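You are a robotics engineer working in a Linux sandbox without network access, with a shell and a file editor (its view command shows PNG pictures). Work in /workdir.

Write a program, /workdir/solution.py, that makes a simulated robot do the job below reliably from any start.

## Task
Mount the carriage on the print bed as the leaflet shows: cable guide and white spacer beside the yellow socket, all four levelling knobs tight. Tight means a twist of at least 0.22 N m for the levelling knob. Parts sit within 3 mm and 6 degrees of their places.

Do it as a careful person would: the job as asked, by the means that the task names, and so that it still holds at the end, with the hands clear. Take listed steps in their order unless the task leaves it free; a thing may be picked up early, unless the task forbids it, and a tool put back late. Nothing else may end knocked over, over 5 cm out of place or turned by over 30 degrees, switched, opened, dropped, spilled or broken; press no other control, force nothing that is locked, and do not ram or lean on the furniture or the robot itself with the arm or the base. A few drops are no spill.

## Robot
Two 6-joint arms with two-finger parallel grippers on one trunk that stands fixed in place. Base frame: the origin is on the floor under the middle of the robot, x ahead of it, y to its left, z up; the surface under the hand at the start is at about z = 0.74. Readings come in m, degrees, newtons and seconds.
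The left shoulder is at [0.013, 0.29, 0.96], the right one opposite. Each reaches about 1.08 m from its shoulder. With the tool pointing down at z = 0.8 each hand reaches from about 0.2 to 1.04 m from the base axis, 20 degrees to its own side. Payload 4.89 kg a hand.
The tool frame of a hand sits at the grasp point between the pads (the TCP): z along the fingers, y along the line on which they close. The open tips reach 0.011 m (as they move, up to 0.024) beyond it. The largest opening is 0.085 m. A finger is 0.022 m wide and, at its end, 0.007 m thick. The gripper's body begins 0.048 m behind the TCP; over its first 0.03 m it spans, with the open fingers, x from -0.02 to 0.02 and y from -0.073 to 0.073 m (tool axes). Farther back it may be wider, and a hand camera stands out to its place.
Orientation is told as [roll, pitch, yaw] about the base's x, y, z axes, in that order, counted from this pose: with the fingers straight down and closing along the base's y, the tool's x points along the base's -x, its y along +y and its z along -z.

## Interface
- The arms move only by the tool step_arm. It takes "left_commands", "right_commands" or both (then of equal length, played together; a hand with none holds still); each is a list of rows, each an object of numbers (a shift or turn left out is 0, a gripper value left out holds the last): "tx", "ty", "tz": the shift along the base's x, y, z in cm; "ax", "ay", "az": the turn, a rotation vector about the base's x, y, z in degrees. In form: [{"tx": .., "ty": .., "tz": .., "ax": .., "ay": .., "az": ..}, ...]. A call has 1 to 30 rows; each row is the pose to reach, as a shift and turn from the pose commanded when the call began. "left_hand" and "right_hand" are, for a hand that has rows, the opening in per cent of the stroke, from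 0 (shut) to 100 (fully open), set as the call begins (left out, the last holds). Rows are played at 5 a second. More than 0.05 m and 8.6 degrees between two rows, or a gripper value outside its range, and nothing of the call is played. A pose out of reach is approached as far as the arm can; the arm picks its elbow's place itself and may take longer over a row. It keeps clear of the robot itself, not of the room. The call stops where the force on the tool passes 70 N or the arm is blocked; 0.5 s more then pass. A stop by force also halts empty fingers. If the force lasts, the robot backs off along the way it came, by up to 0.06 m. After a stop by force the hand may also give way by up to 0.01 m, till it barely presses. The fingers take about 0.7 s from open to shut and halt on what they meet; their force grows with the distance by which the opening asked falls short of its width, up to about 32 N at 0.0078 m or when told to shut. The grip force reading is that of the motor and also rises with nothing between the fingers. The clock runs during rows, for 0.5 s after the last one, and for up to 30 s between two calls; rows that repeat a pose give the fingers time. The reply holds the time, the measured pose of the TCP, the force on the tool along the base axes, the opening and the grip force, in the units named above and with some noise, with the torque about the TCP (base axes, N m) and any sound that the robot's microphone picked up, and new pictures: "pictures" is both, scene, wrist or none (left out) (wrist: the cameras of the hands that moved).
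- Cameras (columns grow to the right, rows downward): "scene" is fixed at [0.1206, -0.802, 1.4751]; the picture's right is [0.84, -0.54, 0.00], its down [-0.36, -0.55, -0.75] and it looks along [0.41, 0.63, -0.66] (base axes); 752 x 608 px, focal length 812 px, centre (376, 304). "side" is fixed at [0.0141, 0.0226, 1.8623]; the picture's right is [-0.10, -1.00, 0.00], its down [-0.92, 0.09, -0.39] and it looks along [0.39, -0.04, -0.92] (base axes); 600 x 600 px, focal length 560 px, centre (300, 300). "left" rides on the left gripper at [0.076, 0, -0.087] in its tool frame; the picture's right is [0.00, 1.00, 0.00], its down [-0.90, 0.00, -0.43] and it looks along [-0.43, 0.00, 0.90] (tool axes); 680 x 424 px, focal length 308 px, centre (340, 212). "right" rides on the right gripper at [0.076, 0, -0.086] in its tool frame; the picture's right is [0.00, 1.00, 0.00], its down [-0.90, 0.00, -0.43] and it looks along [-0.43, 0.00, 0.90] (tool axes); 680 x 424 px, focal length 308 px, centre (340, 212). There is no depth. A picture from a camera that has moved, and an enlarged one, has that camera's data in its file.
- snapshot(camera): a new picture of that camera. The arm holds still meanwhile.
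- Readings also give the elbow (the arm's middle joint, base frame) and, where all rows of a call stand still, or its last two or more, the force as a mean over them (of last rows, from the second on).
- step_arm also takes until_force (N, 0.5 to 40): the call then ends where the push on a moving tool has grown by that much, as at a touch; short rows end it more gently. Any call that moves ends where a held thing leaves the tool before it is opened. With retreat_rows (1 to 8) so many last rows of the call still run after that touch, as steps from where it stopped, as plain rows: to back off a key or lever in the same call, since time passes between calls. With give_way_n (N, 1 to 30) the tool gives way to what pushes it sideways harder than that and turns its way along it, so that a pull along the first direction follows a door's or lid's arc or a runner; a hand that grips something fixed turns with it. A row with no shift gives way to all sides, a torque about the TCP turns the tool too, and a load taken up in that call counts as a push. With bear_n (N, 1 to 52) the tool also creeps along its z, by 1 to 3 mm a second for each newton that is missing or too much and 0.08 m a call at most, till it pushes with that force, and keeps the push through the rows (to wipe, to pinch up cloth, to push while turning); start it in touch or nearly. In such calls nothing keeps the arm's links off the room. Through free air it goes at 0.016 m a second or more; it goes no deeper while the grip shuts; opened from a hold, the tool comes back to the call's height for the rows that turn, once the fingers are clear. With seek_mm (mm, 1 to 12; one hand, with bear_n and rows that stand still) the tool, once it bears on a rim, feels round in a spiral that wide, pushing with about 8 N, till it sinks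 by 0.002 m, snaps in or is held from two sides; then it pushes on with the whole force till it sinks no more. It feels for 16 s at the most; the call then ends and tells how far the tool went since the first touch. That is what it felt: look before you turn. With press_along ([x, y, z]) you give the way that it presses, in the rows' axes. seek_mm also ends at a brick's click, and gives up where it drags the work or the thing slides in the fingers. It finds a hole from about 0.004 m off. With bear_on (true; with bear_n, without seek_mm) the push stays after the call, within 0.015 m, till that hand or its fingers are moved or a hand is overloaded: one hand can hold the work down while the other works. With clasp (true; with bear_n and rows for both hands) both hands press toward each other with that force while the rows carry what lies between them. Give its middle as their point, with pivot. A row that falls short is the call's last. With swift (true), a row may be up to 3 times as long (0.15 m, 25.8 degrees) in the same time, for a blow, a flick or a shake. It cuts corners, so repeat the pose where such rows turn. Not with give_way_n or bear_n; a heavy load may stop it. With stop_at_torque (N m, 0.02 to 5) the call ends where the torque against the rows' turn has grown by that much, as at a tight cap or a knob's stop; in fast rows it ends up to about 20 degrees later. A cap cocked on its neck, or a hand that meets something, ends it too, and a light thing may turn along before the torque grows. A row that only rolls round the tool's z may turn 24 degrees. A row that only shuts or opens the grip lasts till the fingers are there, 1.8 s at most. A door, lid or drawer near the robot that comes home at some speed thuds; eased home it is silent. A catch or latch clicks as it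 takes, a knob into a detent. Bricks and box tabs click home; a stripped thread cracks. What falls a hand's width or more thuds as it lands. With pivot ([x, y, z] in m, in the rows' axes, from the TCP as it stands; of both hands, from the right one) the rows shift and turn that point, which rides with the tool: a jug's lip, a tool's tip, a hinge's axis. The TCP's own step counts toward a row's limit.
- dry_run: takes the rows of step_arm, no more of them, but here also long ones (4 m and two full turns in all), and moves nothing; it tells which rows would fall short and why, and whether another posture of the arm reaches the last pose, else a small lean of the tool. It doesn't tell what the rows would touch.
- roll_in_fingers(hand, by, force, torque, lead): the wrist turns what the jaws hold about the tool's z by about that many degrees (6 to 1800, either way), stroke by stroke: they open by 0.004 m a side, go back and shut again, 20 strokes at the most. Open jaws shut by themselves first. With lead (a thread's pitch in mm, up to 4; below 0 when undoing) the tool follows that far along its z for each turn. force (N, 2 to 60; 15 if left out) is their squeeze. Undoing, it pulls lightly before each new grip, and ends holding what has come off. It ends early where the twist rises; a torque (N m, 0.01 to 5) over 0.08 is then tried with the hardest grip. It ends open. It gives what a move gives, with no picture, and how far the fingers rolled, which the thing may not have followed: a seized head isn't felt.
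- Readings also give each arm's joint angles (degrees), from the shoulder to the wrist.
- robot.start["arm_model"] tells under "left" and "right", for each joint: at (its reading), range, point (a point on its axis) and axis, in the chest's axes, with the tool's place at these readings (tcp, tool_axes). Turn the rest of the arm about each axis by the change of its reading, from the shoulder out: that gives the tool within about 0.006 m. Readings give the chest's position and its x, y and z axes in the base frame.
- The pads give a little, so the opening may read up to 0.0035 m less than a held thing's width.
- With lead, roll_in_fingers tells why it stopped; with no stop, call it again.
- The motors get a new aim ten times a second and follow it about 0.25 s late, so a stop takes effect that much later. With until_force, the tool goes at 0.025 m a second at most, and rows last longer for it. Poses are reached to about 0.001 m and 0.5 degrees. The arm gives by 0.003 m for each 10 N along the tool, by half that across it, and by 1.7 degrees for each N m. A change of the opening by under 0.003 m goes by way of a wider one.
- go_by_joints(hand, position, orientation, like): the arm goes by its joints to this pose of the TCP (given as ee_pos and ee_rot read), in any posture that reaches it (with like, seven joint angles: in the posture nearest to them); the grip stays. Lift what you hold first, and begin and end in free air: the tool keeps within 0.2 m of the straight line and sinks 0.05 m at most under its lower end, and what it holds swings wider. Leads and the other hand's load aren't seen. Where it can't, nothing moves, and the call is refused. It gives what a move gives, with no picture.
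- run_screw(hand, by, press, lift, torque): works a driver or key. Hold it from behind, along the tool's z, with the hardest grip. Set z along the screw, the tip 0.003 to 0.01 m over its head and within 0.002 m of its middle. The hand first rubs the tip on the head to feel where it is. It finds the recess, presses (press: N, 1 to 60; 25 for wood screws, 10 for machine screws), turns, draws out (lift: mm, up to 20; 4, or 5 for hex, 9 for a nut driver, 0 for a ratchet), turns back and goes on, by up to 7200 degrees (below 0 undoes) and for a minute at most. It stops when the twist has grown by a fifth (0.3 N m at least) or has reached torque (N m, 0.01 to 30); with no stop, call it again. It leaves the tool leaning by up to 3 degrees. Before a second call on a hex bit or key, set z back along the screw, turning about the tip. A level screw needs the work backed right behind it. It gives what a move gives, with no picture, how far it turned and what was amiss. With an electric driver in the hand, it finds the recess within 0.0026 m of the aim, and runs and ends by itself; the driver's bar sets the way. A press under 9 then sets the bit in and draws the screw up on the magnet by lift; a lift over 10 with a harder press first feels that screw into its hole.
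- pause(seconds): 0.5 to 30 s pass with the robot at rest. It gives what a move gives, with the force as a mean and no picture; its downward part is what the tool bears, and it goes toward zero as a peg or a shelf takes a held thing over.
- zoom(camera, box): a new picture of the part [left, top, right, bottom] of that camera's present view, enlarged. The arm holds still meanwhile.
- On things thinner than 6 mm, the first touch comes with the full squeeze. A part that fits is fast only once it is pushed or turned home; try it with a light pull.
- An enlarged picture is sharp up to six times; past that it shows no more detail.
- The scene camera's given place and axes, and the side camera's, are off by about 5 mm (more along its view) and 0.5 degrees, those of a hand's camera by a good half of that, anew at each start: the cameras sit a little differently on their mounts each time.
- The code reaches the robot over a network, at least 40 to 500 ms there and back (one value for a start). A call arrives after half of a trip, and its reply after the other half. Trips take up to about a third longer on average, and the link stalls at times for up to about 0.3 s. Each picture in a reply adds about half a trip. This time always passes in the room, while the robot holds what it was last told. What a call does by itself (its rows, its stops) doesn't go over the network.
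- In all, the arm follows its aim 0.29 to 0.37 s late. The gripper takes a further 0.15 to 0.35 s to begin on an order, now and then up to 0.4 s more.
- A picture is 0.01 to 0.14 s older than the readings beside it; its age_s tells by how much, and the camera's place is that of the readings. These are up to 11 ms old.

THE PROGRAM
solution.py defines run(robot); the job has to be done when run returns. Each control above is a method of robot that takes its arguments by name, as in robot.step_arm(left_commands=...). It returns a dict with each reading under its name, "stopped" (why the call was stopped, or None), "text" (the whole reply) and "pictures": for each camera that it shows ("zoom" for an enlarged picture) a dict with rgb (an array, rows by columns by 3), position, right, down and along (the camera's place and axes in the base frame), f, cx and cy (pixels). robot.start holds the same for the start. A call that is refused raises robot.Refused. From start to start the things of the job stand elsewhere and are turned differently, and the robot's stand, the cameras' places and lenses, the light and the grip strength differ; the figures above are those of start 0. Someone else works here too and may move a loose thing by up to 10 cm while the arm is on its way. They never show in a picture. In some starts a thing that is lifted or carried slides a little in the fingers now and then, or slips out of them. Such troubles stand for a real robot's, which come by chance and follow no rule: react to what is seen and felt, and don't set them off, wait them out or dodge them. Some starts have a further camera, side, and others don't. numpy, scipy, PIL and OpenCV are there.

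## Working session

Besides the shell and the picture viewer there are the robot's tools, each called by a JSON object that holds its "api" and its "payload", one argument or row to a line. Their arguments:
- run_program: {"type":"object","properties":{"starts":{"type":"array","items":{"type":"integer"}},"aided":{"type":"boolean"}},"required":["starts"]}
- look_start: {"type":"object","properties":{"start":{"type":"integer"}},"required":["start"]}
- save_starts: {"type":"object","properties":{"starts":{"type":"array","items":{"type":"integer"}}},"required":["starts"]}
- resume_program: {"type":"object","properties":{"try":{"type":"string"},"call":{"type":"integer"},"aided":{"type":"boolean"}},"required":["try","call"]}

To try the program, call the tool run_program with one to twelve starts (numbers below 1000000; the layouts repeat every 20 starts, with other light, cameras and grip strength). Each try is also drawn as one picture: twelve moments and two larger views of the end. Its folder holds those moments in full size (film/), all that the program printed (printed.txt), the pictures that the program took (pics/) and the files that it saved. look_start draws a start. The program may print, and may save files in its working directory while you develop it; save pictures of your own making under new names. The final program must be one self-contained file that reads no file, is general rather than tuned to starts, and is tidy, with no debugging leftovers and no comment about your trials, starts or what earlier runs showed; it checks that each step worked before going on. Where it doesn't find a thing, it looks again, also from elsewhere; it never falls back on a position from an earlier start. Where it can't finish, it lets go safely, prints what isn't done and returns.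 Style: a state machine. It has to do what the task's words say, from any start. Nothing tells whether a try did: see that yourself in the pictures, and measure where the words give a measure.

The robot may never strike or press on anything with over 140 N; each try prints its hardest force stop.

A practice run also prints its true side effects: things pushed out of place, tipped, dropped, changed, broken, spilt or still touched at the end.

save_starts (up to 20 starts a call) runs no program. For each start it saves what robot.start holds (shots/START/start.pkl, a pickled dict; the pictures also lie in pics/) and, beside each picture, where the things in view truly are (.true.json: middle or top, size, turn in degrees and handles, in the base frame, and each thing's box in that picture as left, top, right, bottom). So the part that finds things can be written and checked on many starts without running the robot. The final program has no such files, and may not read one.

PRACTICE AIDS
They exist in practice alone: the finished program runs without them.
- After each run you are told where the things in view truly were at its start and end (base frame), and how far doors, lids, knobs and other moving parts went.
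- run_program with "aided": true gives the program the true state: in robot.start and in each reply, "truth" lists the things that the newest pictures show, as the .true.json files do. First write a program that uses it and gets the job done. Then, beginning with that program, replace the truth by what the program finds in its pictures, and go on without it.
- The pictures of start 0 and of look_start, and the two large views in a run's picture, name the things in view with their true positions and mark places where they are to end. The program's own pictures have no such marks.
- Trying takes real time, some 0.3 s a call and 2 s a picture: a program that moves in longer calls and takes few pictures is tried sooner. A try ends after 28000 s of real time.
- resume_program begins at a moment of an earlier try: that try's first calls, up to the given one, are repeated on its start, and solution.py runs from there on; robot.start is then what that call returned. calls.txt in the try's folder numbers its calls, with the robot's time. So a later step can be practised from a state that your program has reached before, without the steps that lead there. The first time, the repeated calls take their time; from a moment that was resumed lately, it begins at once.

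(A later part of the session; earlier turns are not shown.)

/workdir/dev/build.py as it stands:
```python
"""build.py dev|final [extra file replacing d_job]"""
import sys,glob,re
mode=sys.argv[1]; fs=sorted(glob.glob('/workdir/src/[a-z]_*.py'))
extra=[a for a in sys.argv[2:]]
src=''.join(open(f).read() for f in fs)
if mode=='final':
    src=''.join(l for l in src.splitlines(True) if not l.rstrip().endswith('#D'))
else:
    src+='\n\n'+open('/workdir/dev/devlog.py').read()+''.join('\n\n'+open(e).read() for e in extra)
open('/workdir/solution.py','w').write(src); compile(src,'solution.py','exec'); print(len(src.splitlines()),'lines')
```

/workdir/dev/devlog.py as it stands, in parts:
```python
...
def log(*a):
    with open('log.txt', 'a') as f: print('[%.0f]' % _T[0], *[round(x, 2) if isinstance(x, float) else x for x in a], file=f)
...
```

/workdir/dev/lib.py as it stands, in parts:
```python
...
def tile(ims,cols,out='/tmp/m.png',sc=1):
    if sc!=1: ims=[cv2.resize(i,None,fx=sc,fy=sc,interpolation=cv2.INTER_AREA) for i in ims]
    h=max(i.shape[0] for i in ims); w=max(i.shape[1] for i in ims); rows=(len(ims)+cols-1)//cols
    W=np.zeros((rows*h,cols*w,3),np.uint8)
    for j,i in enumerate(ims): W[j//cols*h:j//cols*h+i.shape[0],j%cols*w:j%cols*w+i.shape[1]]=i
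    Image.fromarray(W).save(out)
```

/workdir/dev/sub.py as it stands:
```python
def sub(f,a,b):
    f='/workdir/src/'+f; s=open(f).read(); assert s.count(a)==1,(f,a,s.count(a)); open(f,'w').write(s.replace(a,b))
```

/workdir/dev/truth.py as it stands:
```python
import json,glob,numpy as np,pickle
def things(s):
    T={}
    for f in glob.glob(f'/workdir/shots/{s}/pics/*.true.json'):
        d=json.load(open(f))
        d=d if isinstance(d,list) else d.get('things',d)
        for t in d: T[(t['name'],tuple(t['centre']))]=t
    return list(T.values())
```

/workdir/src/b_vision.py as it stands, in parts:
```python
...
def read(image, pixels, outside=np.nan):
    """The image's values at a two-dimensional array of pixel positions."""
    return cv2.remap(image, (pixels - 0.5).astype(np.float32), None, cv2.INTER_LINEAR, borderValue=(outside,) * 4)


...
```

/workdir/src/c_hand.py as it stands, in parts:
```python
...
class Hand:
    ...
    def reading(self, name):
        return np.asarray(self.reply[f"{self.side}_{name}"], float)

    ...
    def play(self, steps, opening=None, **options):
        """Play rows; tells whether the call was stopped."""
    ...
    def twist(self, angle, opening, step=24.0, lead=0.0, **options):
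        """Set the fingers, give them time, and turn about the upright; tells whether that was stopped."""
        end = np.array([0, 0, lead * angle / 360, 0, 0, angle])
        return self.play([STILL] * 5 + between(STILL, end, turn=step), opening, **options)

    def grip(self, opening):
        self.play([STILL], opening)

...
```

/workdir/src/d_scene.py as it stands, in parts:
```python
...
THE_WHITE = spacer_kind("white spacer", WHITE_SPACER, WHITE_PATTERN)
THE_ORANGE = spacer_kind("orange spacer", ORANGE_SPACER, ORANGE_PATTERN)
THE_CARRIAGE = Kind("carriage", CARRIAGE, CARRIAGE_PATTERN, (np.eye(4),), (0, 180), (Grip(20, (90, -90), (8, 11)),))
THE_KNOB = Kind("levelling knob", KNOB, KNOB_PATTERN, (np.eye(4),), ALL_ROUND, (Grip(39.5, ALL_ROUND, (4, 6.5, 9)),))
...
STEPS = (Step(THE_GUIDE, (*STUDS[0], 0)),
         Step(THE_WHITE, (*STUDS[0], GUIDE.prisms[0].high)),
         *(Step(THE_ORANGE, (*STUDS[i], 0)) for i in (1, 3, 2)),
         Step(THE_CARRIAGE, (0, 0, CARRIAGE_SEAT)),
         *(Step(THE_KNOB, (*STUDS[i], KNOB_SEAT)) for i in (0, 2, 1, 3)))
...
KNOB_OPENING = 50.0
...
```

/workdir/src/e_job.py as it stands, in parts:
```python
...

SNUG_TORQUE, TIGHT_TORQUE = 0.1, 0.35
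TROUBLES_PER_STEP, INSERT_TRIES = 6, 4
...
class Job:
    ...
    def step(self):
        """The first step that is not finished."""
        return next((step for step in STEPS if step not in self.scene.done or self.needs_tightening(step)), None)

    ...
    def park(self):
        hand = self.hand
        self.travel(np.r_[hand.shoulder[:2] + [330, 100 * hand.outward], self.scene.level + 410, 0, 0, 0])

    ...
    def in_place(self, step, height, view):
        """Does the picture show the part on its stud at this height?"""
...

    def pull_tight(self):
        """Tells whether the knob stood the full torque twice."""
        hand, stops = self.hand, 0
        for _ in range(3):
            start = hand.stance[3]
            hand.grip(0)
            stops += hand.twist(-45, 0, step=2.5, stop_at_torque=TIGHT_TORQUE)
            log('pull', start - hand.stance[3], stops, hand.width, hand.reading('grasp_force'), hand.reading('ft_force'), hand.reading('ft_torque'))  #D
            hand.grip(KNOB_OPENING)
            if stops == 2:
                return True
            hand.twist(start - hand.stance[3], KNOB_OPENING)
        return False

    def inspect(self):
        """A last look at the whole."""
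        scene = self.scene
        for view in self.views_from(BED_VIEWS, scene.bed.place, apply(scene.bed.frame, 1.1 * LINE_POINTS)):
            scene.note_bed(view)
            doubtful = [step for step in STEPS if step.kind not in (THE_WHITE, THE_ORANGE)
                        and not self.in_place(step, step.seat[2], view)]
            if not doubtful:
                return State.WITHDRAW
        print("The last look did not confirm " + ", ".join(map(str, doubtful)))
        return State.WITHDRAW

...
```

```bash
cd /workdir; cat dev/exp019.py; grep -E "pull|extra|more|EXP|exp" runs/019_start0/log.txt | cut -c1-200 | head -50; grep -E "pull|extra|more|EXP|exp" runs/019_start5/log.txt | cut -c1-200 | head -50
```

```text
def _pull(self):
    hand = self.hand; robot = self.robot; seat = self.scene.seated(self.step).middle
    def go(tag, rows, **kw):
        r = robot.step_arm(right_commands=[dict(az=float(a)) for a in rows], pictures='wrist', **kw)
        hand.note(r)
        k = [t['yaw'] for t in r['truth'] if 'knob' in t['name'] and norm(1000 * np.array(t['centre']) - seat) < 12]
        b = [(t['yaw'], t['centre'][:2]) for t in r['truth'] if 'heated' in t['name']]
        log('EXP', tag, 'yaw', r['right_ee_rot'][2], 'knob', k, 'Tz', r['right_ft_torque'][2], 'w', r['right_width'], b, 'STOP' if r['stopped'] else '')
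        return r
    n = len(self.tight)
    go('grip', [0], right_hand=0)
    if n % 2 == 0:
        for i in range(3): go('-8', [-2, -4, -6, -8, -8, -8])
    st = 2.5 if n < 2 else 1.5
    r = go('stop', list(-st * np.arange(1, 30)), stop_at_torque=0.35)
    go('open', [0], right_hand=58)
    go('grip', [0], right_hand=0)
    r = go('stop', list(-st * np.arange(1, 19)), stop_at_torque=0.35)
    go('open', [0], right_hand=58)
    go('grip', [0], right_hand=0)
    for i in range(3): go('-5', [-2.5, -5, -5, -5])
    go('open', [0], right_hand=58)
    if n % 2 == 1:
        go('grip', [0], right_hand=0)
        for i in range(7): go('+10', [2.5, 5, 7.5, 10, 10, 10])
        for i in range(7): go('-10', [-2.5, -5, -7.5, -10, -10, -10])
    return True
Job.pull_tight = _pull
[482] EXP grip yaw -173.1 knob [-75.0] Tz -0.01 w 0.04 [(-90.0, [0.417, 0.075])] 
[484] EXP -8 yaw 179.1 knob [-83.0] Tz 0.09 w 0.04 [(-90.0, [0.417, 0.075])] 
[486] EXP -8 yaw 171.2 knob [-90.0] Tz 0.02 w 0.04 [(-90.0, [0.417, 0.075])] 
[488] EXP -8 yaw 163.1 knob [-98.0] Tz 0.17 w 0.04 [(-90.0, [0.417, 0.075])] 
[494] EXP stop yaw 133.0 knob [-123.0] Tz -0.29 w 0.04 [(-90.0, [0.417, 0.075])] STOP
[495] EXP open yaw 133.7 knob [-123.0] Tz 0.04 w 0.05 [(-90.0, [0.417, 0.075])] 
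[498] EXP grip yaw 133.6 knob [-123.0] Tz -0.01 w 0.04 [(-90.0, [0.417, 0.075])] 
[499] EXP stop yaw 132.2 knob [-124.0] Tz -0.41 w 0.04 [(-90.0, [0.417, 0.075])] STOP
[500] EXP open yaw 132.9 knob [-124.0] Tz 0.03 w 0.05 [(-90.0, [0.417, 0.075])] 
[502] EXP grip yaw 132.9 knob [-124.0] Tz 0.0 w 0.04 [(-90.0, [0.417, 0.075])] 
[504] EXP -5 yaw 128.8 knob [-127.0] Tz 0.3 w 0.04 [(-90.0, [0.417, 0.075])] 
[505] EXP -5 yaw 123.6 knob [-132.0] Tz 0.37 w 0.04 [(-90.0, [0.417, 0.075])] 
[507] EXP -5 yaw 118.7 knob [-136.0] Tz 0.42 w 0.04 [(-90.0, [0.417, 0.075])] 
[508] EXP open yaw 118.1 knob [-137.0] Tz -0.02 w 0.05 [(-90.0, [0.417, 0.075])] 
[656] EXP grip yaw 161.5 knob [-74.0] Tz -0.03 w 0.04 [(-90.0, [0.416, 0.074])] 
[663] EXP stop yaw 118.1 knob [-116.0] Tz -0.3 w 0.04 [(-90.0, [0.416, 0.074])] STOP
[664] EXP open yaw 118.8 knob [-116.0] Tz -0.01 w 0.05 [(-90.0, [0.416, 0.074])] 
[666] EXP grip yaw 118.8 knob [-116.0] Tz -0.06 w 0.04 [(-90.0, [0.416, 0.074])] 
[668] EXP stop yaw 116.2 knob [-117.0] Tz -0.34 w 0.04 [(-90.0, [0.416, 0.074])] STOP
[669] EXP open yaw 116.9 knob [-117.0] Tz -0.02 w 0.05 [(-90.0, [0.416, 0.074])] 
[671] EXP grip yaw 116.9 knob [-117.0] Tz -0.07 w 0.04 [(-90.0, [0.416, 0.074])] 
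[673] EXP -5 yaw 112.2 knob [-117.0] Tz 0.06 w 0.04 [(-90.0, [0.416, 0.074])] 
[674] EXP -5 yaw 107.6 knob [-119.0] Tz 0.2 w 0.04 [(-90.0, [0.416, 0.074])] 
[676] EXP -5 yaw 102.7 knob [-124.0] Tz 0.31 w 0.04 [(-90.0, [0.416, 0.074])] 
[678] EXP open yaw 102.5 knob [-124.0] Tz 0.0 w 0.05 [(-90.0, [0.416, 0.074])] 
[680] EXP grip yaw 102.5 knob [-124.0] Tz 0.06 w 0.04 [(-90.0, [0.415, 0.074])] 
[682] EXP +10 yaw 111.7 knob [-115.0] Tz -0.13 w 0.04 [(-90.0, [0.415, 0.074])] 
[684] EXP +10 yaw 121.8 knob [-104.0] Tz -0.21 w 0.04 [(-90.0, [0.415, 0.074])] 
[686] EXP +10 yaw 131.8 knob [-95.0] Tz -0.12 w 0.04 [(-90.0, [0.415, 0.074])] 
[688] EXP +10 yaw 142.0 knob [-84.0] Tz -0.07 w 0.04 [(-90.0, [0.415, 0.074])] 
[690] EXP +10 yaw 151.9 knob [-74.0] Tz -0.02 w 0.04 [(-90.0, [0.415, 0.074])] 
[692] EXP +10 yaw 162.1 knob [-64.0] Tz -0.07 w 0.04 [(-90.0, [0.415, 0.074])] 
[694] EXP +10 yaw 172.0 knob [-54.0] Tz -0.05 w 0.04 [(-90.0, [0.415, 0.074])] 
[696] EXP -10 yaw 162.3 knob [-64.0] Tz 0.07 w 0.04 [(-90.0, [0.415, 0.074])] 
[698] EXP -10 yaw 152.5 knob [-74.0] Tz 0.07 w 0.04 [(-90.0, [0.416, 0.074])] 
[700] EXP -10 yaw 142.3 knob [-84.0] Tz 0.11 w 0.04 [(-90.0, [0.416, 0.074])] 
[702] EXP -10 yaw 132.2 knob [-94.0] Tz 0.1 w 0.04 [(-90.0, [0.416, 0.074])] 
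[704] EXP -10 yaw 122.3 knob [-104.0] Tz 0.09 w 0.04 [(-90.0, [0.416, 0.074])] 
[706] EXP -10 yaw 112.3 knob [-113.0] Tz 0.09 w 0.04 [(-90.0, [0.416, 0.074])] 
[708] EXP -10 yaw 102.7 knob [-123.0] Tz 0.23 w 0.04 [(-90.0, [0.416, 0.074])] 
[870] EXP grip yaw 127.1 knob [18.0] Tz -0.02 w 0.04 [(-90.0, [0.415, 0.074])] 
[872] EXP -8 yaw 119.2 knob [11.0] Tz 0.05 w 0.04 [(-90.0, [0.415, 0.074])] 
[873] EXP -8 yaw 111.6 knob [4.0] Tz 0.17 w 0.04 [(-90.0, [0.415, 0.074])] 
[875] EXP -8 yaw 103.5 knob [-4.0] Tz 0.21 w 0.04 [(-90.0, [0.415, 0.074])] 
[882] EXP stop yaw 79.3 knob [-26.0] Tz -0.23 w 0.04 [(-90.0, [0.415, 0.074])] STOP
[884] EXP open yaw 79.9 knob [-26.0] Tz -0.02 w 0.05 [(-90.0, [0.415, 0.074])] 
[886] EXP grip yaw 79.9 knob [-26.0] Tz 0.11 w 0.04 [(-90.0, [0.415, 0.073])] 
[887] EXP stop yaw 78.7 knob [-27.0] Tz -0.26 w 0.04 [(-90.0, [0.415, 0.073])] STOP
[888] EXP open yaw 79.4 knob [-27.0] Tz 0.0 w 0.05 [(-90.0, [0.415, 0.073])] 
[890] EXP grip yaw 79.3 knob [-27.0] Tz -0.07 w 0.04 [(-90.0, [0.415, 0.073])] 
[478] EXP grip yaw 174.9 knob [-84.0] Tz -0.01 w 0.04 [(-81.0, [0.634, 0.013])] 
[480] EXP -8 yaw 167.0 knob [-92.0] Tz 0.04 w 0.04 [(-81.0, [0.634, 0.013])] 
[482] EXP -8 yaw 159.1 knob [-98.0] Tz 0.1 w 0.04 [(-81.0, [0.634, 0.013])] 
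[484] EXP -8 yaw 151.0 knob [-106.0] Tz 0.1 w 0.04 [(-81.0, [0.634, 0.013])] 
[489] EXP stop yaw 129.9 knob [-126.0] Tz -0.16 w 0.04 [(-81.0, [0.634, 0.013])] STOP
[491] EXP open yaw 130.5 knob [-126.0] Tz -0.01 w 0.05 [(-81.0, [0.634, 0.013])] 
[493] EXP grip yaw 130.5 knob [-126.0] Tz -0.05 w 0.04 [(-81.0, [0.634, 0.013])] 
[494] EXP stop yaw 129.3 knob [-127.0] Tz -0.33 w 0.04 [(-81.0, [0.634, 0.013])] STOP
[495] EXP open yaw 130.0 knob [-127.0] Tz 0.07 w 0.05 [(-81.0, [0.634, 0.013])] 
[497] EXP grip yaw 130.0 knob [-127.0] Tz -0.01 w 0.04 [(-81.0, [0.634, 0.013])] 
[498] EXP -5 yaw 125.6 knob [-131.0] Tz 0.34 w 0.04 [(-81.0, [0.634, 0.013])] 
[500] EXP -5 yaw 120.8 knob [-135.0] Tz 0.37 w 0.04 [(-81.0, [0.634, 0.013])] 
[501] EXP -5 yaw 115.8 knob [-140.0] Tz 0.31 w 0.04 [(-81.0, [0.634, 0.013])] 
[503] EXP open yaw 115.2 knob [-140.0] Tz 0.02 w 0.05 [(-81.0, [0.634, 0.013])] 
[638] EXP grip yaw 165.3 knob [-132.0] Tz 0.0 w 0.04 [(-80.0, [0.634, 0.012])] 
[646] EXP stop yaw 111.6 knob [-174.0] Tz -0.26 w 0.04 [(-80.0, [0.634, 0.012])] STOP
[648] EXP open yaw 112.3 knob [-174.0] Tz 0.0 w 0.05 [(-80.0, [0.634, 0.012])] 
[650] EXP grip yaw 112.3 knob [-174.0] Tz -0.03 w 0.04 [(-80.0, [0.634, 0.012])] 
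[651] EXP stop yaw 110.2 knob [-176.0] Tz -0.27 w 0.04 [(-80.0, [0.634, 0.012])] STOP
[653] EXP open yaw 110.9 knob [-176.0] Tz 0.02 w 0.05 [(-80.0, [0.634, 0.012])] 
[655] EXP grip yaw 110.9 knob [-176.0] Tz 0.0 w 0.04 [(-80.0, [0.634, 0.012])] 
[656] EXP -5 yaw 106.5 knob [-180.0] Tz 0.25 w 0.04 [(-80.0, [0.634, 0.012])] 
[658] EXP -5 yaw 101.5 knob [175.0] Tz 0.35 w 0.04 [(-81.0, [0.634, 0.012])] 
[659] EXP -5 yaw 96.5 knob [171.0] Tz 0.36 w 0.04 [(-81.0, [0.634, 0.012])] 
[661] EXP open yaw 95.9 knob [171.0] Tz 0.03 w 0.05 [(-81.0, [0.634, 0.012])] 
[663] EXP grip yaw 95.9 knob [171.0] Tz 0.09 w 0.04 [(-81.0, [0.634, 0.012])] 
[665] EXP +10 yaw 105.6 knob [-180.0] Tz -0.26 w 0.04 [(-80.0, [0.634, 0.011])] 
[667] EXP +10 yaw 115.8 knob [-170.0] Tz -0.17 w 0.04 [(-80.0, [0.634, 0.011])] 
[669] EXP +10 yaw 125.7 knob [-160.0] Tz -0.06 w 0.04 [(-80.0, [0.634, 0.011])] 
[671] EXP +10 yaw 135.9 knob [-150.0] Tz -0.09 w 0.04 [(-80.0, [0.634, 0.011])] 
[673] EXP +10 yaw 146.0 knob [-140.0] Tz 0.0 w 0.04 [(-80.0, [0.634, 0.011])] 
[675] EXP +10 yaw 155.8 knob [-130.0] Tz -0.07 w 0.04 [(-80.0, [0.634, 0.011])] 
[677] EXP +10 yaw 166.0 knob [-119.0] Tz -0.04 w 0.04 [(-80.0, [0.634, 0.011])] 
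[679] EXP -10 yaw 156.1 knob [-129.0] Tz 0.01 w 0.04 [(-80.0, [0.634, 0.011])] 
[680] EXP -10 yaw 146.3 knob [-139.0] Tz 0.08 w 0.04 [(-80.0, [0.634, 0.011])] 
[682] EXP -10 yaw 136.3 knob [-149.0] Tz 0.03 w 0.04 [(-80.0, [0.634, 0.011])] 
[684] EXP -10 yaw 126.4 knob [-159.0] Tz 0.2 w 0.04 [(-80.0, [0.634, 0.011])] 
[686] EXP -10 yaw 116.3 knob [-169.0] Tz 0.27 w 0.04 [(-80.0, [0.634, 0.011])] 
[688] EXP -10 yaw 106.4 knob [-179.0] Tz 0.23 w 0.04 [(-80.0, [0.634, 0.011])] 
[690] EXP -10 yaw 96.6 knob [172.0] Tz 0.33 w 0.04 [(-81.0, [0.634, 0.011])] 
[836] EXP grip yaw 140.5 knob [-139.0] Tz 0.01 w 0.04 [(-81.0, [0.633, 0.011])] 
[838] EXP -8 yaw 132.6 knob [-147.0] Tz 0.1 w 0.04 [(-81.0, [0.633, 0.011])] 
[840] EXP -8 yaw 124.8 knob [-155.0] Tz 0.14 w 0.04 [(-81.0, [0.633, 0.011])] 
[842] EXP -8 yaw 116.8 knob [-162.0] Tz 0.23 w 0.04 [(-81.0, [0.633, 0.011])] 
[850] EXP stop yaw 76.2 knob [-180.0] Tz -0.35 w 0.04 [(-81.0, [0.633, 0.011])] STOP
[851] EXP open yaw 76.9 knob [-179.0] Tz -0.03 w 0.05 [(-81.0, [0.633, 0.011])] 
[854] EXP grip yaw 76.8 knob [-179.0] Tz -0.02 w 0.04 [(-81.0, [0.633, 0.011])] 
[855] EXP stop yaw 75.8 knob [-180.0] Tz -0.41 w 0.04 [(-81.0, [0.633, 0.011])] STOP
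[856] EXP open yaw 76.5 knob [-180.0] Tz -0.01 w 0.05 [(-81.0, [0.633, 0.011])] 
[858] EXP grip yaw 76.4 knob [-180.0] Tz -0.22 w 0.04 [(-81.0, [0.633, 0.011])] 
```

```bash
cd /workdir/dev; cat > /tmp/e1.py <<'EOF'
from sub import sub
s=open('/workdir/src/e_job.py').read()
a=s.index('    def pull_tight(self):'); b=s.index('    def inspect(self):')
sub('e_job.py', s[a:b], '''    def pull_tight(self):
        """Turn on in short steps; tells whether the torque, which is noisy, has stayed high over three of them."""
        hand, torques = self.hand, [0.0, 0.0]
        start = hand.stance[3]
        hand.grip(0)
        while np.mean(torques[-3:]) < TIGHT_TORQUE and start - hand.stance[3] < 64:
            torques.append(hand.wring(-6))
        log('pull', start - hand.stance[3], np.array(torques[2:]), hand.width, hand.reading('grasp_force'), hand.reading('ft_force'))  #D
        hand.grip(KNOB_OPENING)
        if np.mean(torques[-3:]) >= TIGHT_TORQUE:
            return True
        hand.twist(start - hand.stance[3], KNOB_OPENING)
        return False

''')
sub('e_job.py','SNUG_TORQUE, TIGHT_TORQUE = 0.1, 0.35','SNUG_TORQUE, TIGHT_TORQUE = 0.1, 0.32')
sub('c_hand.py','''    def grip(self, opening):
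''','''    def wring(self, angle):
        """Turn a little about the upright; gives the torque against that."""
        self.play([np.array([0, 0, 0, 0, 0, share * angle]) for share in (1 / 3, 2 / 3, 1, 1, 1)])
        return -np.sign(angle) * self.reading("ft_torque")[2]

    def grip(self, opening):
''')
sub('e_job.py','''            doubtful = [step for step in STEPS if step.kind not in (THE_WHITE, THE_ORANGE)
                        and not self.in_place(step, step.seat[2], view)]''','''            doubtful = [step for step in STEPS if step.kind in (THE_CARRIAGE, THE_KNOB)
                        and not self.in_place(step, step.seat[2], view)]''')
sub('e_job.py','hand.shoulder[:2] + [330, 100 * hand.outward]','hand.shoulder[:2] + [320, 240 * hand.outward]')
EOF
python /tmp/e1.py; python build.py dev
```

```text
1532 lines
Traceback (most recent call last):
  File "/tmp/e1.py", line 1, in <module>
    from sub import sub
ModuleNotFoundError: No module named 'sub'
```

```bash
cd /workdir/dev; PYTHONPATH=. python /tmp/e1.py; python build.py dev
```

```text
1537 lines
```

{"api": "run_program", "payload": {
  "starts": [1,2,3,4,6,9,10,12,15,19],
  "aided": true
}}

```text
start 1: the program ran to its end; ended at 552 s after 287 calls; force stops 0; side effects: bed base is still touched; bed spacer1 is still touched; picture: runs/020_start1/film.png
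truly, at the start (base frame, m): heated print bed middle [0.412, 0.05, 0.761], turned 14.0 degrees; cable guide middle [0.351, -0.446, 0.747], turned -77.0 degrees; short spacer middle [0.451, -0.35, 0.751], turned -56.0 degrees; tall spacer middle [0.572, -0.149, 0.747], turned -88.0 degrees; tall spacer middle [0.481, -0.246, 0.753], turned 2.0 degrees; tall spacer middle [0.375, -0.374, 0.749], turned 115.0 degrees; bed carriage middle [0.428, 0.378, 0.755], turned -99.0 degrees; levelling knob middle [0.351, -0.162, 0.751], turned -90.0 degrees; levelling knob middle [0.353, -0.262, 0.751], turned -148.0 degrees; levelling knob middle [0.443, -0.146, 0.751], turned 151.0 degrees; levelling knob middle [0.426, -0.232, 0.751], turned -90.0 degrees; print bed leaflet middle [0.72, 0.041, 0.873], turned -87.0 degrees; print bed fittings tray middle [0.421, -0.237, 0.746], turned -90.0 degrees; print bed parts tray middle [0.428, 0.378, 0.746], turned -99.0 degrees
truly, at the end (base frame, m): heated print bed middle [0.409, 0.059, 0.761], turned 17.0 degrees; cable guide middle [0.307, 0.123, 0.754], turned 17.0 degrees; short spacer middle [0.309, 0.112, 0.757], turned 152.0 degrees; tall spacer middle [0.514, -0.01, 0.779], turned -55.0 degrees; tall spacer middle [0.463, 0.158, 0.756], turned 4.0 degrees; tall spacer middle [0.356, -0.042, 0.756], turned 116.0 degrees; bed carriage middle [0.428, 0.378, 0.755], turned -99.0 degrees; levelling knob middle [0.351, -0.162, 0.751], turned -90.0 degrees; levelling knob middle [0.353, -0.262, 0.751], turned -148.0 degrees; levelling knob middle [0.443, -0.146, 0.751], turned 150.0 degrees; levelling knob middle [0.426, -0.232, 0.751], turned -90.0 degrees; print bed leaflet middle [0.72, 0.041, 0.873], turned -87.0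 degrees; print bed fittings tray middle [0.421, -0.237, 0.746], turned -90.0 degrees; print bed parts tray middle [0.428, 0.378, 0.746], turned -99.0 degrees
Trouble in CHECK: the cable guide at (-80, 80) mm on the bed is not in its place
Trouble in GRASP: the orange spacer is not where it was
Trouble in GRASP: the orange spacer is not where it was
Trouble in INSERT: the orange spacer does not go onto its stud
Trouble in RECOVER: there is no place to put the part down
Trouble in RECOVER: there is no place to put the part down
Trouble in RECOVER: there is no place to put the part down
Trouble in RECOVER: there is no place to put the part down
Trouble in WITHDRAW: there is no place to put the part down
Not done: the orange spacer at (80, -80) mm on the bed is not mounted; the carriage at (0, 0) mm on the bed is not mounted; the levelling knob at (-80, 80) mm on the bed is not mounted; the levelling knob at (80, -80) mm on the bed is not mounted; the levelling knob at (80, 80) mm on the bed is not mounted; the levelling knob at (-80, -80) mm on the bed is not mounted

start 2: the program ran to its end; ended at 1074 s after 612 calls; force stops 0; side effects: none; picture: runs/020_start2/film.png
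truly, at the start (base frame, m): heated print bed middle [0.635, 0.073, 0.761], turned -95.0 degrees; cable guide middle [0.709, -0.294, 0.751], turned -133.0 degrees; short spacer middle [0.684, -0.348, 0.747], turned 149.0 degrees; tall spacer middle [0.796, -0.095, 0.749], turned 127.0 degrees; tall spacer middle [0.734, -0.237, 0.753], turned -97.0 degrees; tall spacer middle [0.581, -0.287, 0.753], turned -88.0 degrees; bed carriage middle [0.653, 0.379, 0.755], turned -94.0 degrees; levelling knob middle [0.551, -0.139, 0.751], turned 151.0 degrees; levelling knob middle [0.548, -0.236, 0.751], turned 76.0 degrees; levelling knob middle [0.647, -0.12, 0.751], turned -79.0 degrees; levelling knob middle [0.61, -0.224, 0.751], turned 164.0 degrees; print bed fittings tray middle [0.648, -0.214, 0.746], turned -88.0 degrees; print bed parts tray middle [0.653, 0.379, 0.746], turned -94.0 degrees
truly, at the end (base frame, m): heated print bed middle [0.633, 0.072, 0.761], turned -95.0 degrees; cable guide middle [0.731, 0.144, 0.754], turned -95.0 degrees; short spacer middle [0.72, 0.145, 0.757], turned 73.0 degrees; tall spacer middle [0.705, -0.015, 0.756], turned 120.0 degrees; tall spacer middle [0.56, 0.159, 0.756], turned -103.0 degrees; tall spacer middle [0.545, 0.0, 0.756], turned -93.0 degrees; bed carriage middle [0.633, 0.073, 0.776], turned -96.0 degrees; levelling knob middle [0.546, 0.0, 0.776], turned 54.0 degrees; levelling knob middle [0.561, 0.159, 0.776], turned 4.0 degrees; levelling knob middle [0.72, 0.144, 0.776], turned 163.0 degrees; levelling knob middle [0.705, -0.015, 0.776], turned 60.0 degrees
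Trouble in APPROACH: the carriage is not where it was
The carriage is mounted and all four knobs are tight.

start 3: the program ran to its end; ended at 1319 s after 667 calls; force stops 0; side effects: none; picture: runs/020_start3/film.png
truly, at the start (base frame, m): heated print bed middle [0.397, 0.171, 0.761], turned -96.0 degrees; cable guide middle [0.512, -0.187, 0.751], turned -99.0 degrees; short spacer middle [0.299, -0.302, 0.747], turned -148.0 degrees; tall spacer middle [0.509, -0.073, 0.753], turned 101.0 degrees; tall spacer middle [0.555, -0.129, 0.749], turned 159.0 degrees; tall spacer middle [0.373, -0.331, 0.749], turned 3.0 degrees; bed carriage middle [0.419, 0.481, 0.755], turned -99.0 degrees; levelling knob middle [0.329, -0.035, 0.751], turned -170.0 degrees; levelling knob middle [0.319, -0.156, 0.751], turned -76.0 degrees; levelling knob middle [0.448, -0.063, 0.751], turned 146.0 degrees; levelling knob middle [0.426, -0.132, 0.751], turned -90.0 degrees; print bed leaflet middle [0.693, 0.068, 0.873], turned -87.0 degrees; print bed parts tray middle [0.419, 0.481, 0.746], turned -99.0 degrees; print bed fittings tray middle [0.421, -0.137, 0.746], turned -90.0 degrees
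truly, at the end (base frame, m): heated print bed middle [0.394, 0.169, 0.761], turned -97.0 degrees; cable guide middle [0.495, 0.236, 0.754], turned -97.0 degrees; short spacer middle [0.483, 0.238, 0.757], turned -158.0 degrees; tall spacer middle [0.462, 0.079, 0.756], turned 106.0 degrees; tall spacer middle [0.324, 0.259, 0.756], turned 150.0 degrees; tall spacer middle [0.304, 0.099, 0.756], turned -4.0 degrees; bed carriage middle [0.394, 0.168, 0.776], turned -98.0 degrees; levelling knob middle [0.304, 0.1, 0.776], turned 90.0 degrees; levelling knob middle [0.325, 0.258, 0.776], turned -133.0 degrees; levelling knob middle [0.483, 0.238, 0.776], turned 86.0 degrees; levelling knob middle [0.463, 0.079, 0.776], turned 142.0 degrees; print bed parts tray middle [0.419, 0.481, 0.746], turned -99.0 degrees
The carriage is mounted and all four knobs are tight.

start 4: the program ran to its end; ended at 40 s after 25 calls; force stops 0; side effects: none; picture: runs/020_start4/film.png
truly, at the start (base frame, m): heated print bed middle [0.411, -0.06, 0.761], turned -89.0 degrees; cable guide middle [0.441, -0.526, 0.747], turned -84.0 degrees; short spacer middle [0.328, -0.532, 0.747], turned 75.0 degrees; tall spacer middle [0.508, -0.225, 0.749], turned -135.0 degrees; tall spacer middle [0.507, -0.357, 0.749], turned 107.0 degrees; tall spacer middle [0.235, -0.402, 0.749], turned -142.0 degrees; bed carriage middle [0.342, 0.25, 0.755], turned -94.0 degrees; levelling knob middle [0.306, -0.247, 0.751], turned -117.0 degrees; levelling knob middle [0.275, -0.314, 0.751], turned 90.0 degrees; levelling knob middle [0.378, -0.235, 0.751], turned 21.0 degrees; levelling knob middle [0.362, -0.349, 0.751], turned 76.0 degrees; print bed leaflet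 middle [0.66, 0.055, 0.873], turned -88.0 degrees; print bed fittings tray middle [0.371, -0.337, 0.746], turned -90.0 degrees
truly, at the end (base frame, m): heated print bed middle [0.411, -0.06, 0.761], turned -89.0 degrees; cable guide middle [0.441, -0.526, 0.747], turned -84.0 degrees; short spacer middle [0.328, -0.532, 0.747], turned 75.0 degrees; tall spacer middle [0.508, -0.225, 0.749], turned -135.0 degrees; tall spacer middle [0.507, -0.357, 0.749], turned 107.0 degrees; tall spacer middle [0.235, -0.402, 0.749], turned -142.0 degrees; bed carriage middle [0.342, 0.25, 0.755], turned -94.0 degrees; levelling knob middle [0.306, -0.247, 0.751], turned -117.0 degrees; levelling knob middle [0.275, -0.314, 0.751], turned 90.0 degrees; levelling knob middle [0.378, -0.235, 0.751], turned 21.0 degrees; levelling knob middle [0.362, -0.349, 0.751], turned 76.0 degrees
Trouble in FIND_BED: the left hand was stopped on its way
Trouble in FIND_BED: the left hand was stopped on its way
Trouble in FIND_BED: the left hand was stopped on its way
Trouble in FIND_BED: the left hand was stopped on its way
Trouble in FIND_BED: the left hand was stopped on its way
Trouble in FIND_BED: the left hand was stopped on its way
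Trouble in FIND_BED: the left hand was stopped on its way
Trouble in WITHDRAW: the left hand was stopped on its way
Not done: the cable guide at (-80, 80) mm on the bed is not mounted; the white spacer at (-80, 80) mm on the bed is not mounted; the orange spacer at (80, 80) mm on the bed is not mounted; the orange spacer at (-80, -80) mm on the bed is not mounted; the orange spacer at (80, -80) mm on the bed is not mounted; the carriage at (0, 0) mm on the bed is not mounted; the levelling knob at (-80, 80) mm on the bed is not mounted; the levelling knob at (80, -80) mm on the bed is not mounted; the levelling knob at (80, 80) mm on the bed is not mounted; the levelling knob at (-80, -80) mm on the bed is not mounted

start 6: the program ran to its end; ended at 1237 s after 638 calls; force stops 0; side effects: none; picture: runs/020_start6/film.png
truly, at the start (base frame, m): heated print bed middle [0.65, 0.042, 0.761], turned -75.0 degrees; cable guide middle [0.757, -0.343, 0.751], turned -79.0 degrees; short spacer middle [0.583, -0.372, 0.747], turned -179.0 degrees; tall spacer middle [0.741, -0.178, 0.753], turned 87.0 degrees; tall spacer middle [0.782, -0.25, 0.753], turned -178.0 degrees; tall spacer middle [0.533, -0.318, 0.749], turned -77.0 degrees; bed carriage middle [0.664, 0.39, 0.755], turned -157.0 degrees; levelling knob middle [0.576, -0.139, 0.751], turned -172.0 degrees; levelling knob middle [0.601, -0.232, 0.751], turned -90.0 degrees; levelling knob middle [0.634, -0.16, 0.751], turned 96.0 degrees; levelling knob middle [0.676, -0.232, 0.751], turned -90.0 degrees; print bed fittings tray middle [0.671, -0.237, 0.746], turned -90.0 degrees; print bed parts tray middle [0.674, 0.381, 0.746], turned -78.0 degrees
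truly, at the end (base frame, m): heated print bed middle [0.649, 0.04, 0.761], turned -76.0 degrees; cable guide middle [0.717, 0.14, 0.754], turned -75.0 degrees; short spacer middle [0.707, 0.137, 0.757], turned 120.0 degrees; tall spacer middle [0.746, -0.018, 0.756], turned 94.0 degrees; tall spacer middle [0.591, -0.057, 0.756], turned -179.0 degrees; tall spacer middle [0.552, 0.098, 0.756], turned -71.0 degrees; bed carriage middle [0.649, 0.04, 0.776], turned -76.0 degrees; levelling knob middle [0.707, 0.138, 0.776], turned 91.0 degrees; levelling knob middle [0.552, 0.098, 0.776], turned -154.0 degrees; levelling knob middle [0.591, -0.057, 0.776], turned 15.0 degrees; levelling knob middle [0.746, -0.017, 0.776], turned -173.0 degrees
Trouble in GRASP: the orange spacer is not where it was
The carriage is mounted and all four knobs are tight.

start 9: the program ran to its end; ended at 1252 s after 745 calls; force stops 0; side effects: none; picture: runs/020_start9/film.png
truly, at the start (base frame, m): heated print bed middle [0.394, 0.135, 0.761], turned -95.0 degrees; cable guide middle [0.517, -0.24, 0.751], turned 85.0 degrees; short spacer middle [0.506, -0.313, 0.747], turned -89.0 degrees; tall spacer middle [0.574, -0.086, 0.749], turned 99.0 degrees; tall spacer middle [0.503, -0.138, 0.753], turned 113.0 degrees; tall spacer middle [0.392, -0.248, 0.753], turned -125.0 degrees; bed carriage middle [0.389, 0.412, 0.755], turned -91.0 degrees; levelling knob middle [0.321, -0.077, 0.751], turned 82.0 degrees; levelling knob middle [0.351, -0.132, 0.751], turned -90.0 degrees; levelling knob middle [0.483, -0.062, 0.751], turned -44.0 degrees; levelling knob middle [0.413, -0.149, 0.751], turned -163.0 degrees; print bed leaflet middle [0.707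, 0.262, 0.873], turned -76.0 degrees; print bed fittings tray middle [0.421, -0.137, 0.746], turned -90.0 degrees; print bed parts tray middle [0.389, 0.412, 0.746], turned -91.0 degrees
truly, at the end (base frame, m): heated print bed middle [0.393, 0.135, 0.761], turned -96.0 degrees; cable guide middle [0.493, 0.205, 0.754], turned -96.0 degrees; short spacer middle [0.48, 0.206, 0.757], turned -95.0 degrees; tall spacer middle [0.464, 0.047, 0.756], turned 95.0 degrees; tall spacer middle [0.321, 0.223, 0.756], turned 106.0 degrees; tall spacer middle [0.305, 0.065, 0.756], turned -138.0 degrees; bed carriage middle [0.392, 0.134, 0.776], turned -96.0 degrees; levelling knob middle [0.305, 0.064, 0.776], turned -1.0 degrees; levelling knob middle [0.322, 0.223, 0.776], turned -154.0 degrees; levelling knob middle [0.481, 0.206, 0.776], turned -100.0 degrees; levelling knob middle [0.464, 0.047, 0.776], turned 79.0 degrees
Trouble in GRASP: the orange spacer is not where it was
Trouble in APPROACH: the carriage is not where it was
The carriage is mounted and all four knobs are tight.

start 10: the program ran to its end; ended at 1317 s after 767 calls; force stops 0; side effects: none; picture: runs/020_start10/film.png
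truly, at the start (base frame, m): heated print bed middle [0.392, 0.066, 0.761], turned 92.0 degrees; cable guide middle [0.567, -0.387, 0.747], turned 41.0 degrees; short spacer middle [0.413, -0.236, 0.751], turned 1.0 degrees; tall spacer middle [0.463, -0.15, 0.753], turned -30.0 degrees; tall spacer middle [0.563, -0.212, 0.749], turned 155.0 degrees; tall spacer middle [0.249, -0.424, 0.749], turned -166.0 degrees; bed carriage middle [0.367, 0.382, 0.755], turned -78.0 degrees; levelling knob middle [0.281, -0.142, 0.751], turned -89.0 degrees; levelling knob middle [0.282, -0.212, 0.751], turned -89.0 degrees; levelling knob middle [0.356, -0.141, 0.751], turned -89.0 degrees; levelling knob middle [0.352, -0.195, 0.751], turned 7.0 degrees; print bed leaflet middle [0.635, 0.102, 0.873], turned -91.0 degrees; print bed parts tray middle [0.367, 0.382, 0.746], turned -78.0 degrees; print bed fittings tray middle [0.352, -0.216, 0.746], turned -89.0 degrees
truly, at the end (base frame, m): heated print bed middle [0.389, 0.063, 0.761], turned 92.0 degrees; cable guide middle [0.301, -0.019, 0.754], turned 92.0 degrees; short spacer middle [0.311, -0.02, 0.757], turned 3.0 degrees; tall spacer middle [0.306, 0.141, 0.756], turned -26.0 degrees; tall spacer middle [0.471, -0.014, 0.756], turned 157.0 degrees; tall spacer middle [0.467, 0.145, 0.756], turned -158.0 degrees; bed carriage middle [0.389, 0.062, 0.776], turned -88.0 degrees; levelling knob middle [0.312, -0.02, 0.776], turned 172.0 degrees; levelling knob middle [0.472, -0.015, 0.776], turned 169.0 degrees; levelling knob middle [0.467, 0.145, 0.776], turned -120.0 degrees; levelling knob middle [0.307, 0.14, 0.776], turned -50.0 degrees
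Trouble in APPROACH: the carriage is not where it was
Trouble in APPROACH: the carriage is not where it was
Trouble in APPROACH: the carriage is not where it was
Trouble in APPROACH: the carriage is not where it was
Trouble in APPROACH: the carriage is not where it was
Trouble in APPROACH: the carriage is not where it was
The carriage is mounted and all four knobs are tight.

start 12: the program ran to its end; ended at 1477 s after 702 calls; force stops 0; side effects: none; picture: runs/020_start12/film.png
truly, at the start (base frame, m): heated print bed middle [0.61, 0.081, 0.761], turned -84.0 degrees; cable guide middle [0.704, -0.28, 0.751], turned 141.0 degrees; short spacer middle [0.682, -0.389, 0.747], turned 51.0 degrees; tall spacer middle [0.709, -0.154, 0.753], turned -143.0 degrees; tall spacer middle [0.771, -0.204, 0.747], turned 89.0 degrees; tall spacer middle [0.543, -0.242, 0.753], turned 92.0 degrees; bed carriage middle [0.639, 0.359, 0.755], turned -95.0 degrees; levelling knob middle [0.551, -0.112, 0.751], turned -90.0 degrees; levelling knob middle [0.551, -0.182, 0.751], turned -90.0 degrees; levelling knob middle [0.626, -0.112, 0.751], turned -90.0 degrees; levelling knob middle [0.628, -0.207, 0.751], turned -24.0 degrees; print bed fittings tray middle [0.621, -0.187, 0.746], turned -90.0 degrees; print bed leaflet middle [0.907, 0.073, 0.873], turned -96.0 degrees; print bed parts tray middle [0.639, 0.359, 0.746], turned -95.0 degrees
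truly, at the end (base frame, m): heated print bed middle [0.603, 0.076, 0.761], turned -87.0 degrees; cable guide middle [0.691, 0.161, 0.754], turned -87.0 degrees; short spacer middle [0.679, 0.161, 0.757], turned 56.0 degrees; tall spacer middle [0.688, 0.0, 0.756], turned -144.0 degrees; tall spacer middle [0.527, -0.008, 0.756], turned 147.0 degrees; tall spacer middle [0.519, 0.152, 0.756], turned 95.0 degrees; bed carriage middle [0.604, 0.076, 0.776], turned -87.0 degrees; levelling knob middle [0.528, -0.008, 0.776], turned -164.0 degrees; levelling knob middle [0.519, 0.152, 0.776], turned -133.0 degrees; levelling knob middle [0.679, 0.16, 0.776], turned -136.0 degrees; levelling knob middle [0.688, 0.0, 0.776], turned -142.0 degrees
The carriage is mounted and all four knobs are tight.

start 15: the program ran to its end; ended at 1443 s after 632 calls; force stops 0; side effects: none; picture: runs/020_start15/film.png
truly, at the start (base frame, m): heated print bed middle [0.382, 0.1, 0.761], turned 82.0 degrees; cable guide middle [0.552, -0.336, 0.747], turned 45.0 degrees; short spacer middle [0.423, -0.294, 0.751], turned 166.0 degrees; tall spacer middle [0.485, -0.107, 0.753], turned -34.0 degrees; tall spacer middle [0.441, -0.237, 0.753], turned -38.0 degrees; tall spacer middle [0.452, -0.39, 0.749], turned -146.0 degrees; bed carriage middle [0.363, 0.421, 0.755], turned -95.0 degrees; levelling knob middle [0.271, -0.092, 0.751], turned -30.0 degrees; levelling knob middle [0.301, -0.182, 0.751], turned -90.0 degrees; levelling knob middle [0.409, -0.087, 0.751], turned -104.0 degrees; levelling knob middle [0.378, -0.241, 0.751], turned 49.0 degrees; print bed leaflet middle [0.666, 0.026, 0.873], turned -103.0 degrees; print bed fittings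 tray middle [0.371, -0.187, 0.746], turned -90.0 degrees; print bed parts tray middle [0.363, 0.421, 0.746], turned -95.0 degrees
truly, at the end (base frame, m): heated print bed middle [0.38, 0.095, 0.761], turned 82.0 degrees; cable guide middle [0.279, 0.029, 0.754], turned 81.0 degrees; short spacer middle [0.29, 0.026, 0.757], turned 47.0 degrees; tall spacer middle [0.312, 0.185, 0.756], turned -26.0 degrees; tall spacer middle [0.449, 0.004, 0.756], turned -30.0 degrees; tall spacer middle [0.471, 0.162, 0.756], turned -142.0 degrees; bed carriage middle [0.38, 0.094, 0.776], turned -98.0 degrees; levelling knob middle [0.29, 0.026, 0.776], turned -130.0 degrees; levelling knob middle [0.312, 0.185, 0.776], turned -136.0 degrees; levelling knob middle [0.47, 0.163, 0.776], turned 171.0 degrees; levelling knob middle [0.448, 0.004, 0.776], turned 41.0 degrees
Trouble in CHECK: the levelling knob at (-80, 80) mm on the bed is not in its place
The carriage is mounted and all four knobs are tight.

start 19: the program ran to its end; ended at 30 s after 25 calls; force stops 7, the hardest at 83 N; side effects: none; picture: runs/020_start19/film.png
truly, at the start (base frame, m): heated print bed middle [0.362, 0.028, 0.761], turned -91.0 degrees; cable guide middle [0.434, -0.408, 0.747], turned 97.0 degrees; short spacer middle [0.388, -0.367, 0.751], turned -47.0 degrees; tall spacer middle [0.443, -0.237, 0.753], turned -25.0 degrees; tall spacer middle [0.477, -0.28, 0.753], turned 63.0 degrees; tall spacer middle [0.334, -0.426, 0.749], turned -151.0 degrees; bed carriage middle [0.39, 0.308, 0.755], turned -86.0 degrees; levelling knob middle [0.279, -0.189, 0.751], turned -54.0 degrees; levelling knob middle [0.298, -0.26, 0.751], turned -91.0 degrees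; levelling knob middle [0.374, -0.191, 0.751], turned -91.0 degrees; levelling knob middle [0.36, -0.263, 0.751], turned 4.0 degrees; print bed leaflet middle [0.659, 0.097, 0.873], turned -96.0 degrees; print bed fittings tray middle [0.368, -0.266, 0.746], turned -91.0 degrees; print bed parts tray middle [0.39, 0.308, 0.746], turned -86.0 degrees
truly, at the end (base frame, m): heated print bed middle [0.362, 0.028, 0.761], turned -91.0 degrees; cable guide middle [0.434, -0.408, 0.747], turned 97.0 degrees; short spacer middle [0.388, -0.367, 0.751], turned -47.0 degrees; tall spacer middle [0.443, -0.237, 0.753], turned -25.0 degrees; tall spacer middle [0.477, -0.28, 0.753], turned 63.0 degrees; tall spacer middle [0.334, -0.426, 0.749], turned -151.0 degrees; bed carriage middle [0.39, 0.308, 0.755], turned -86.0 degrees; levelling knob middle [0.279, -0.189, 0.751], turned -54.0 degrees; levelling knob middle [0.298, -0.26, 0.751], turned -91.0 degrees; levelling knob middle [0.374, -0.191, 0.751], turned -91.0 degrees; levelling knob middle [0.36, -0.263, 0.751], turned 4.0 degrees
Trouble in FIND_BED: the left hand was stopped on its way
Trouble in FIND_BED: the left hand was stopped on its way
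Trouble in FIND_BED: the left hand was stopped on its way
Trouble in FIND_BED: the left hand was stopped on its way
Trouble in FIND_BED: the left hand fell short of its aim
Trouble in FIND_BED: the left hand was stopped on its way
Trouble in FIND_BED: the left hand was stopped on its way
Trouble in WITHDRAW: the left hand was stopped on its way
Not done: the cable guide at (-80, 80) mm on the bed is not mounted; the white spacer at (-80, 80) mm on the bed is not mounted; the orange spacer at (80, 80) mm on the bed is not mounted; the orange spacer at (-80, -80) mm on the bed is not mounted; the orange spacer at (80, -80) mm on the bed is not mounted; the carriage at (0, 0) mm on the bed is not mounted; the levelling knob at (-80, 80) mm on the bed is not mounted; the levelling knob at (80, -80) mm on the bed is not mounted; the levelling knob at (80, 80) mm on the bed is not mounted; the levelling knob at (-80, -80) mm on the bed is not mounted
```

```bash
cd /workdir; cut -c1-330 runs/020_start4/log.txt | head -14; cut -c1-330 runs/020_start19/log.txt | head -14
```

```text
[0] STATE RISE the cable guide at (-80, 80) mm on the bed
[4] STATE FIND_BED the cable guide at (-80, 80) mm on the bed
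[10]    >> the left forearm leant on something, up to 50 N | stops so far: 1 | stopped in row 20 (left hand): the arm was blocked (forearm on something outside)
[10] Trouble in FIND_BED: the left hand was stopped on its way
[10] STATE RECOVER the cable guide at (-80, 80) mm on the bed
[12]    >> stops so far: 1
[12] STATE FIND_BED the cable guide at (-80, 80) mm on the bed
[14]    >> the left forearm leant on something, up to 51 N | stops so far: 2 | stopped in row 4 (left hand): the arm was blocked (forearm on something outside)
[14] Trouble in FIND_BED: the left hand was stopped on its way
[14] STATE RECOVER the cable guide at (-80, 80) mm on the bed
[15]    >> the left forearm leant on something, up to 17 N | stops so far: 2
[15] STATE FIND_BED the cable guide at (-80, 80) mm on the bed
[18]    >> the left forearm leant on something, up to 66 N | hardest press of base, trunk or arm so far: 65 N | stops so far: 3 | stopped in row 3 (left hand): the arm was blocked (forearm on something outside); the commanded pose is now the
[18] Trouble in FIND_BED: the left hand was stopped on its way
[0] STATE RISE the cable guide at (-80, 80) mm on the bed
[4] STATE FIND_BED the cable guide at (-80, 80) mm on the bed
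[8]    >> stops so far: 1, the hardest at 82 N | stopped in row 19 (left hand): the force on the tool passed its limit at 82 N (the readings are from after the stop)
[8] Trouble in FIND_BED: the left hand was stopped on its way
[8] STATE RECOVER the cable guide at (-80, 80) mm on the bed
[10]    >> stops so far: 1, the hardest at 82 N
[10] STATE FIND_BED the cable guide at (-80, 80) mm on the bed
[12]    >> stops so far: 2, the hardest at 82 N | stopped in row 4 (left hand): the force on the tool passed its limit at 82 N (the readings are from after the stop)
[12] Trouble in FIND_BED: the left hand was stopped on its way
[12] STATE RECOVER the cable guide at (-80, 80) mm on the bed
[13]    >> stops so far: 2, the hardest at 82 N
[13] STATE FIND_BED the cable guide at (-80, 80) mm on the bed
[15]    >> stops so far: 3, the hardest at 82 N | stopped in row 4 (left hand): the force on the tool passed its limit at 79 N (the readings are from after the stop)
[15] Trouble in FIND_BED: the left hand was stopped on its way
```

View /workdir/runs/020_start19/film.png

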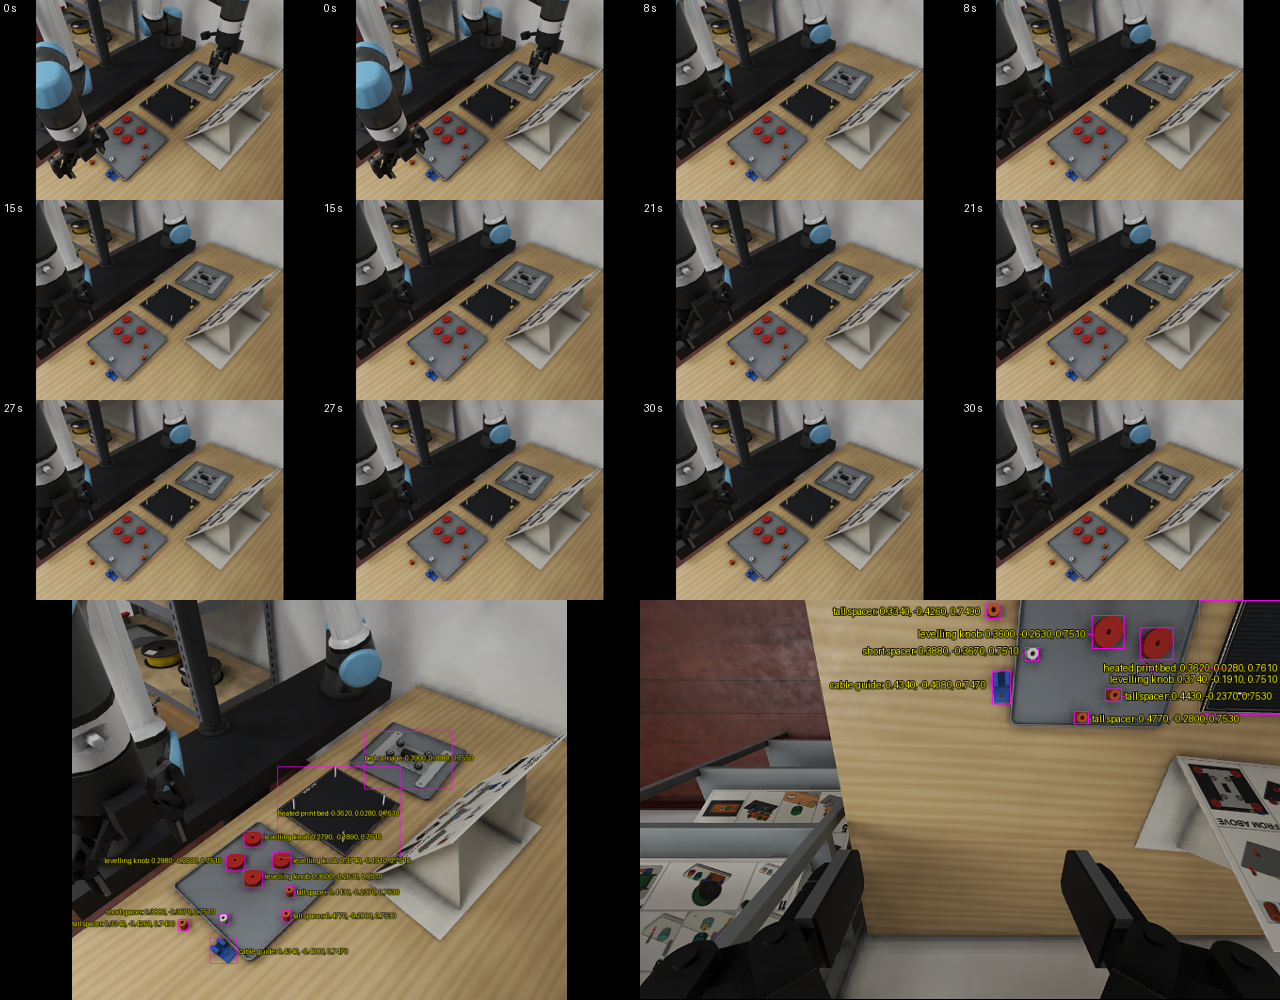

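```bash
cd /workdir; grep -l -E "leant|blocked|passed its limit" runs/*/log.txt runs/*/printed.txt; cat runs/020_start19/calls.txt | cut -c1-220 | head -12; cd dev; cat > /tmp/m1.py <<'EOF'
from lib import *
ims=[np.array(Image.open(glob.glob(f'/workdir/shots/{s}/pics/*scene.png')[0]).convert('RGB')) for s in range(20)]
tile(ims,5,sc=0.5)
EOF
PYTHONPATH=. python /tmp/m1.py
```

```text
runs/020_start19/log.txt
runs/020_start4/log.txt
runs/004_start3/printed.txt
1 1.8 s step_arm
2 3.7 s step_arm
3 3.9 s dry_run
4 8.3 s step_arm
5 9.6 s step_arm
6 9.8 s dry_run
7 11.5 s step_arm
8 12.8 s step_arm
9 13.0 s dry_run
10 14.7 s step_arm
11 16.1 s step_arm
12 16.2 s dry_runTraceback (most recent call last):
  File "/tmp/m1.py", line 1, in <module>
    from lib import *
  File "/workdir/dev/lib.py", line 6, in <module>
    for f in sorted(glob.glob('/workdir/src/[a-z]_*.py')): exec(compile(open(f).read(),f,'exec'))
                                                           ~~~~^^^^^^^^^^^^^^^^^^^^^^^^^^^^^^^^^^
  File "/workdir/src/a_geometry.py", line 15, in <module>
    import cv2
ModuleNotFoundError: No module named 'cv2'
```

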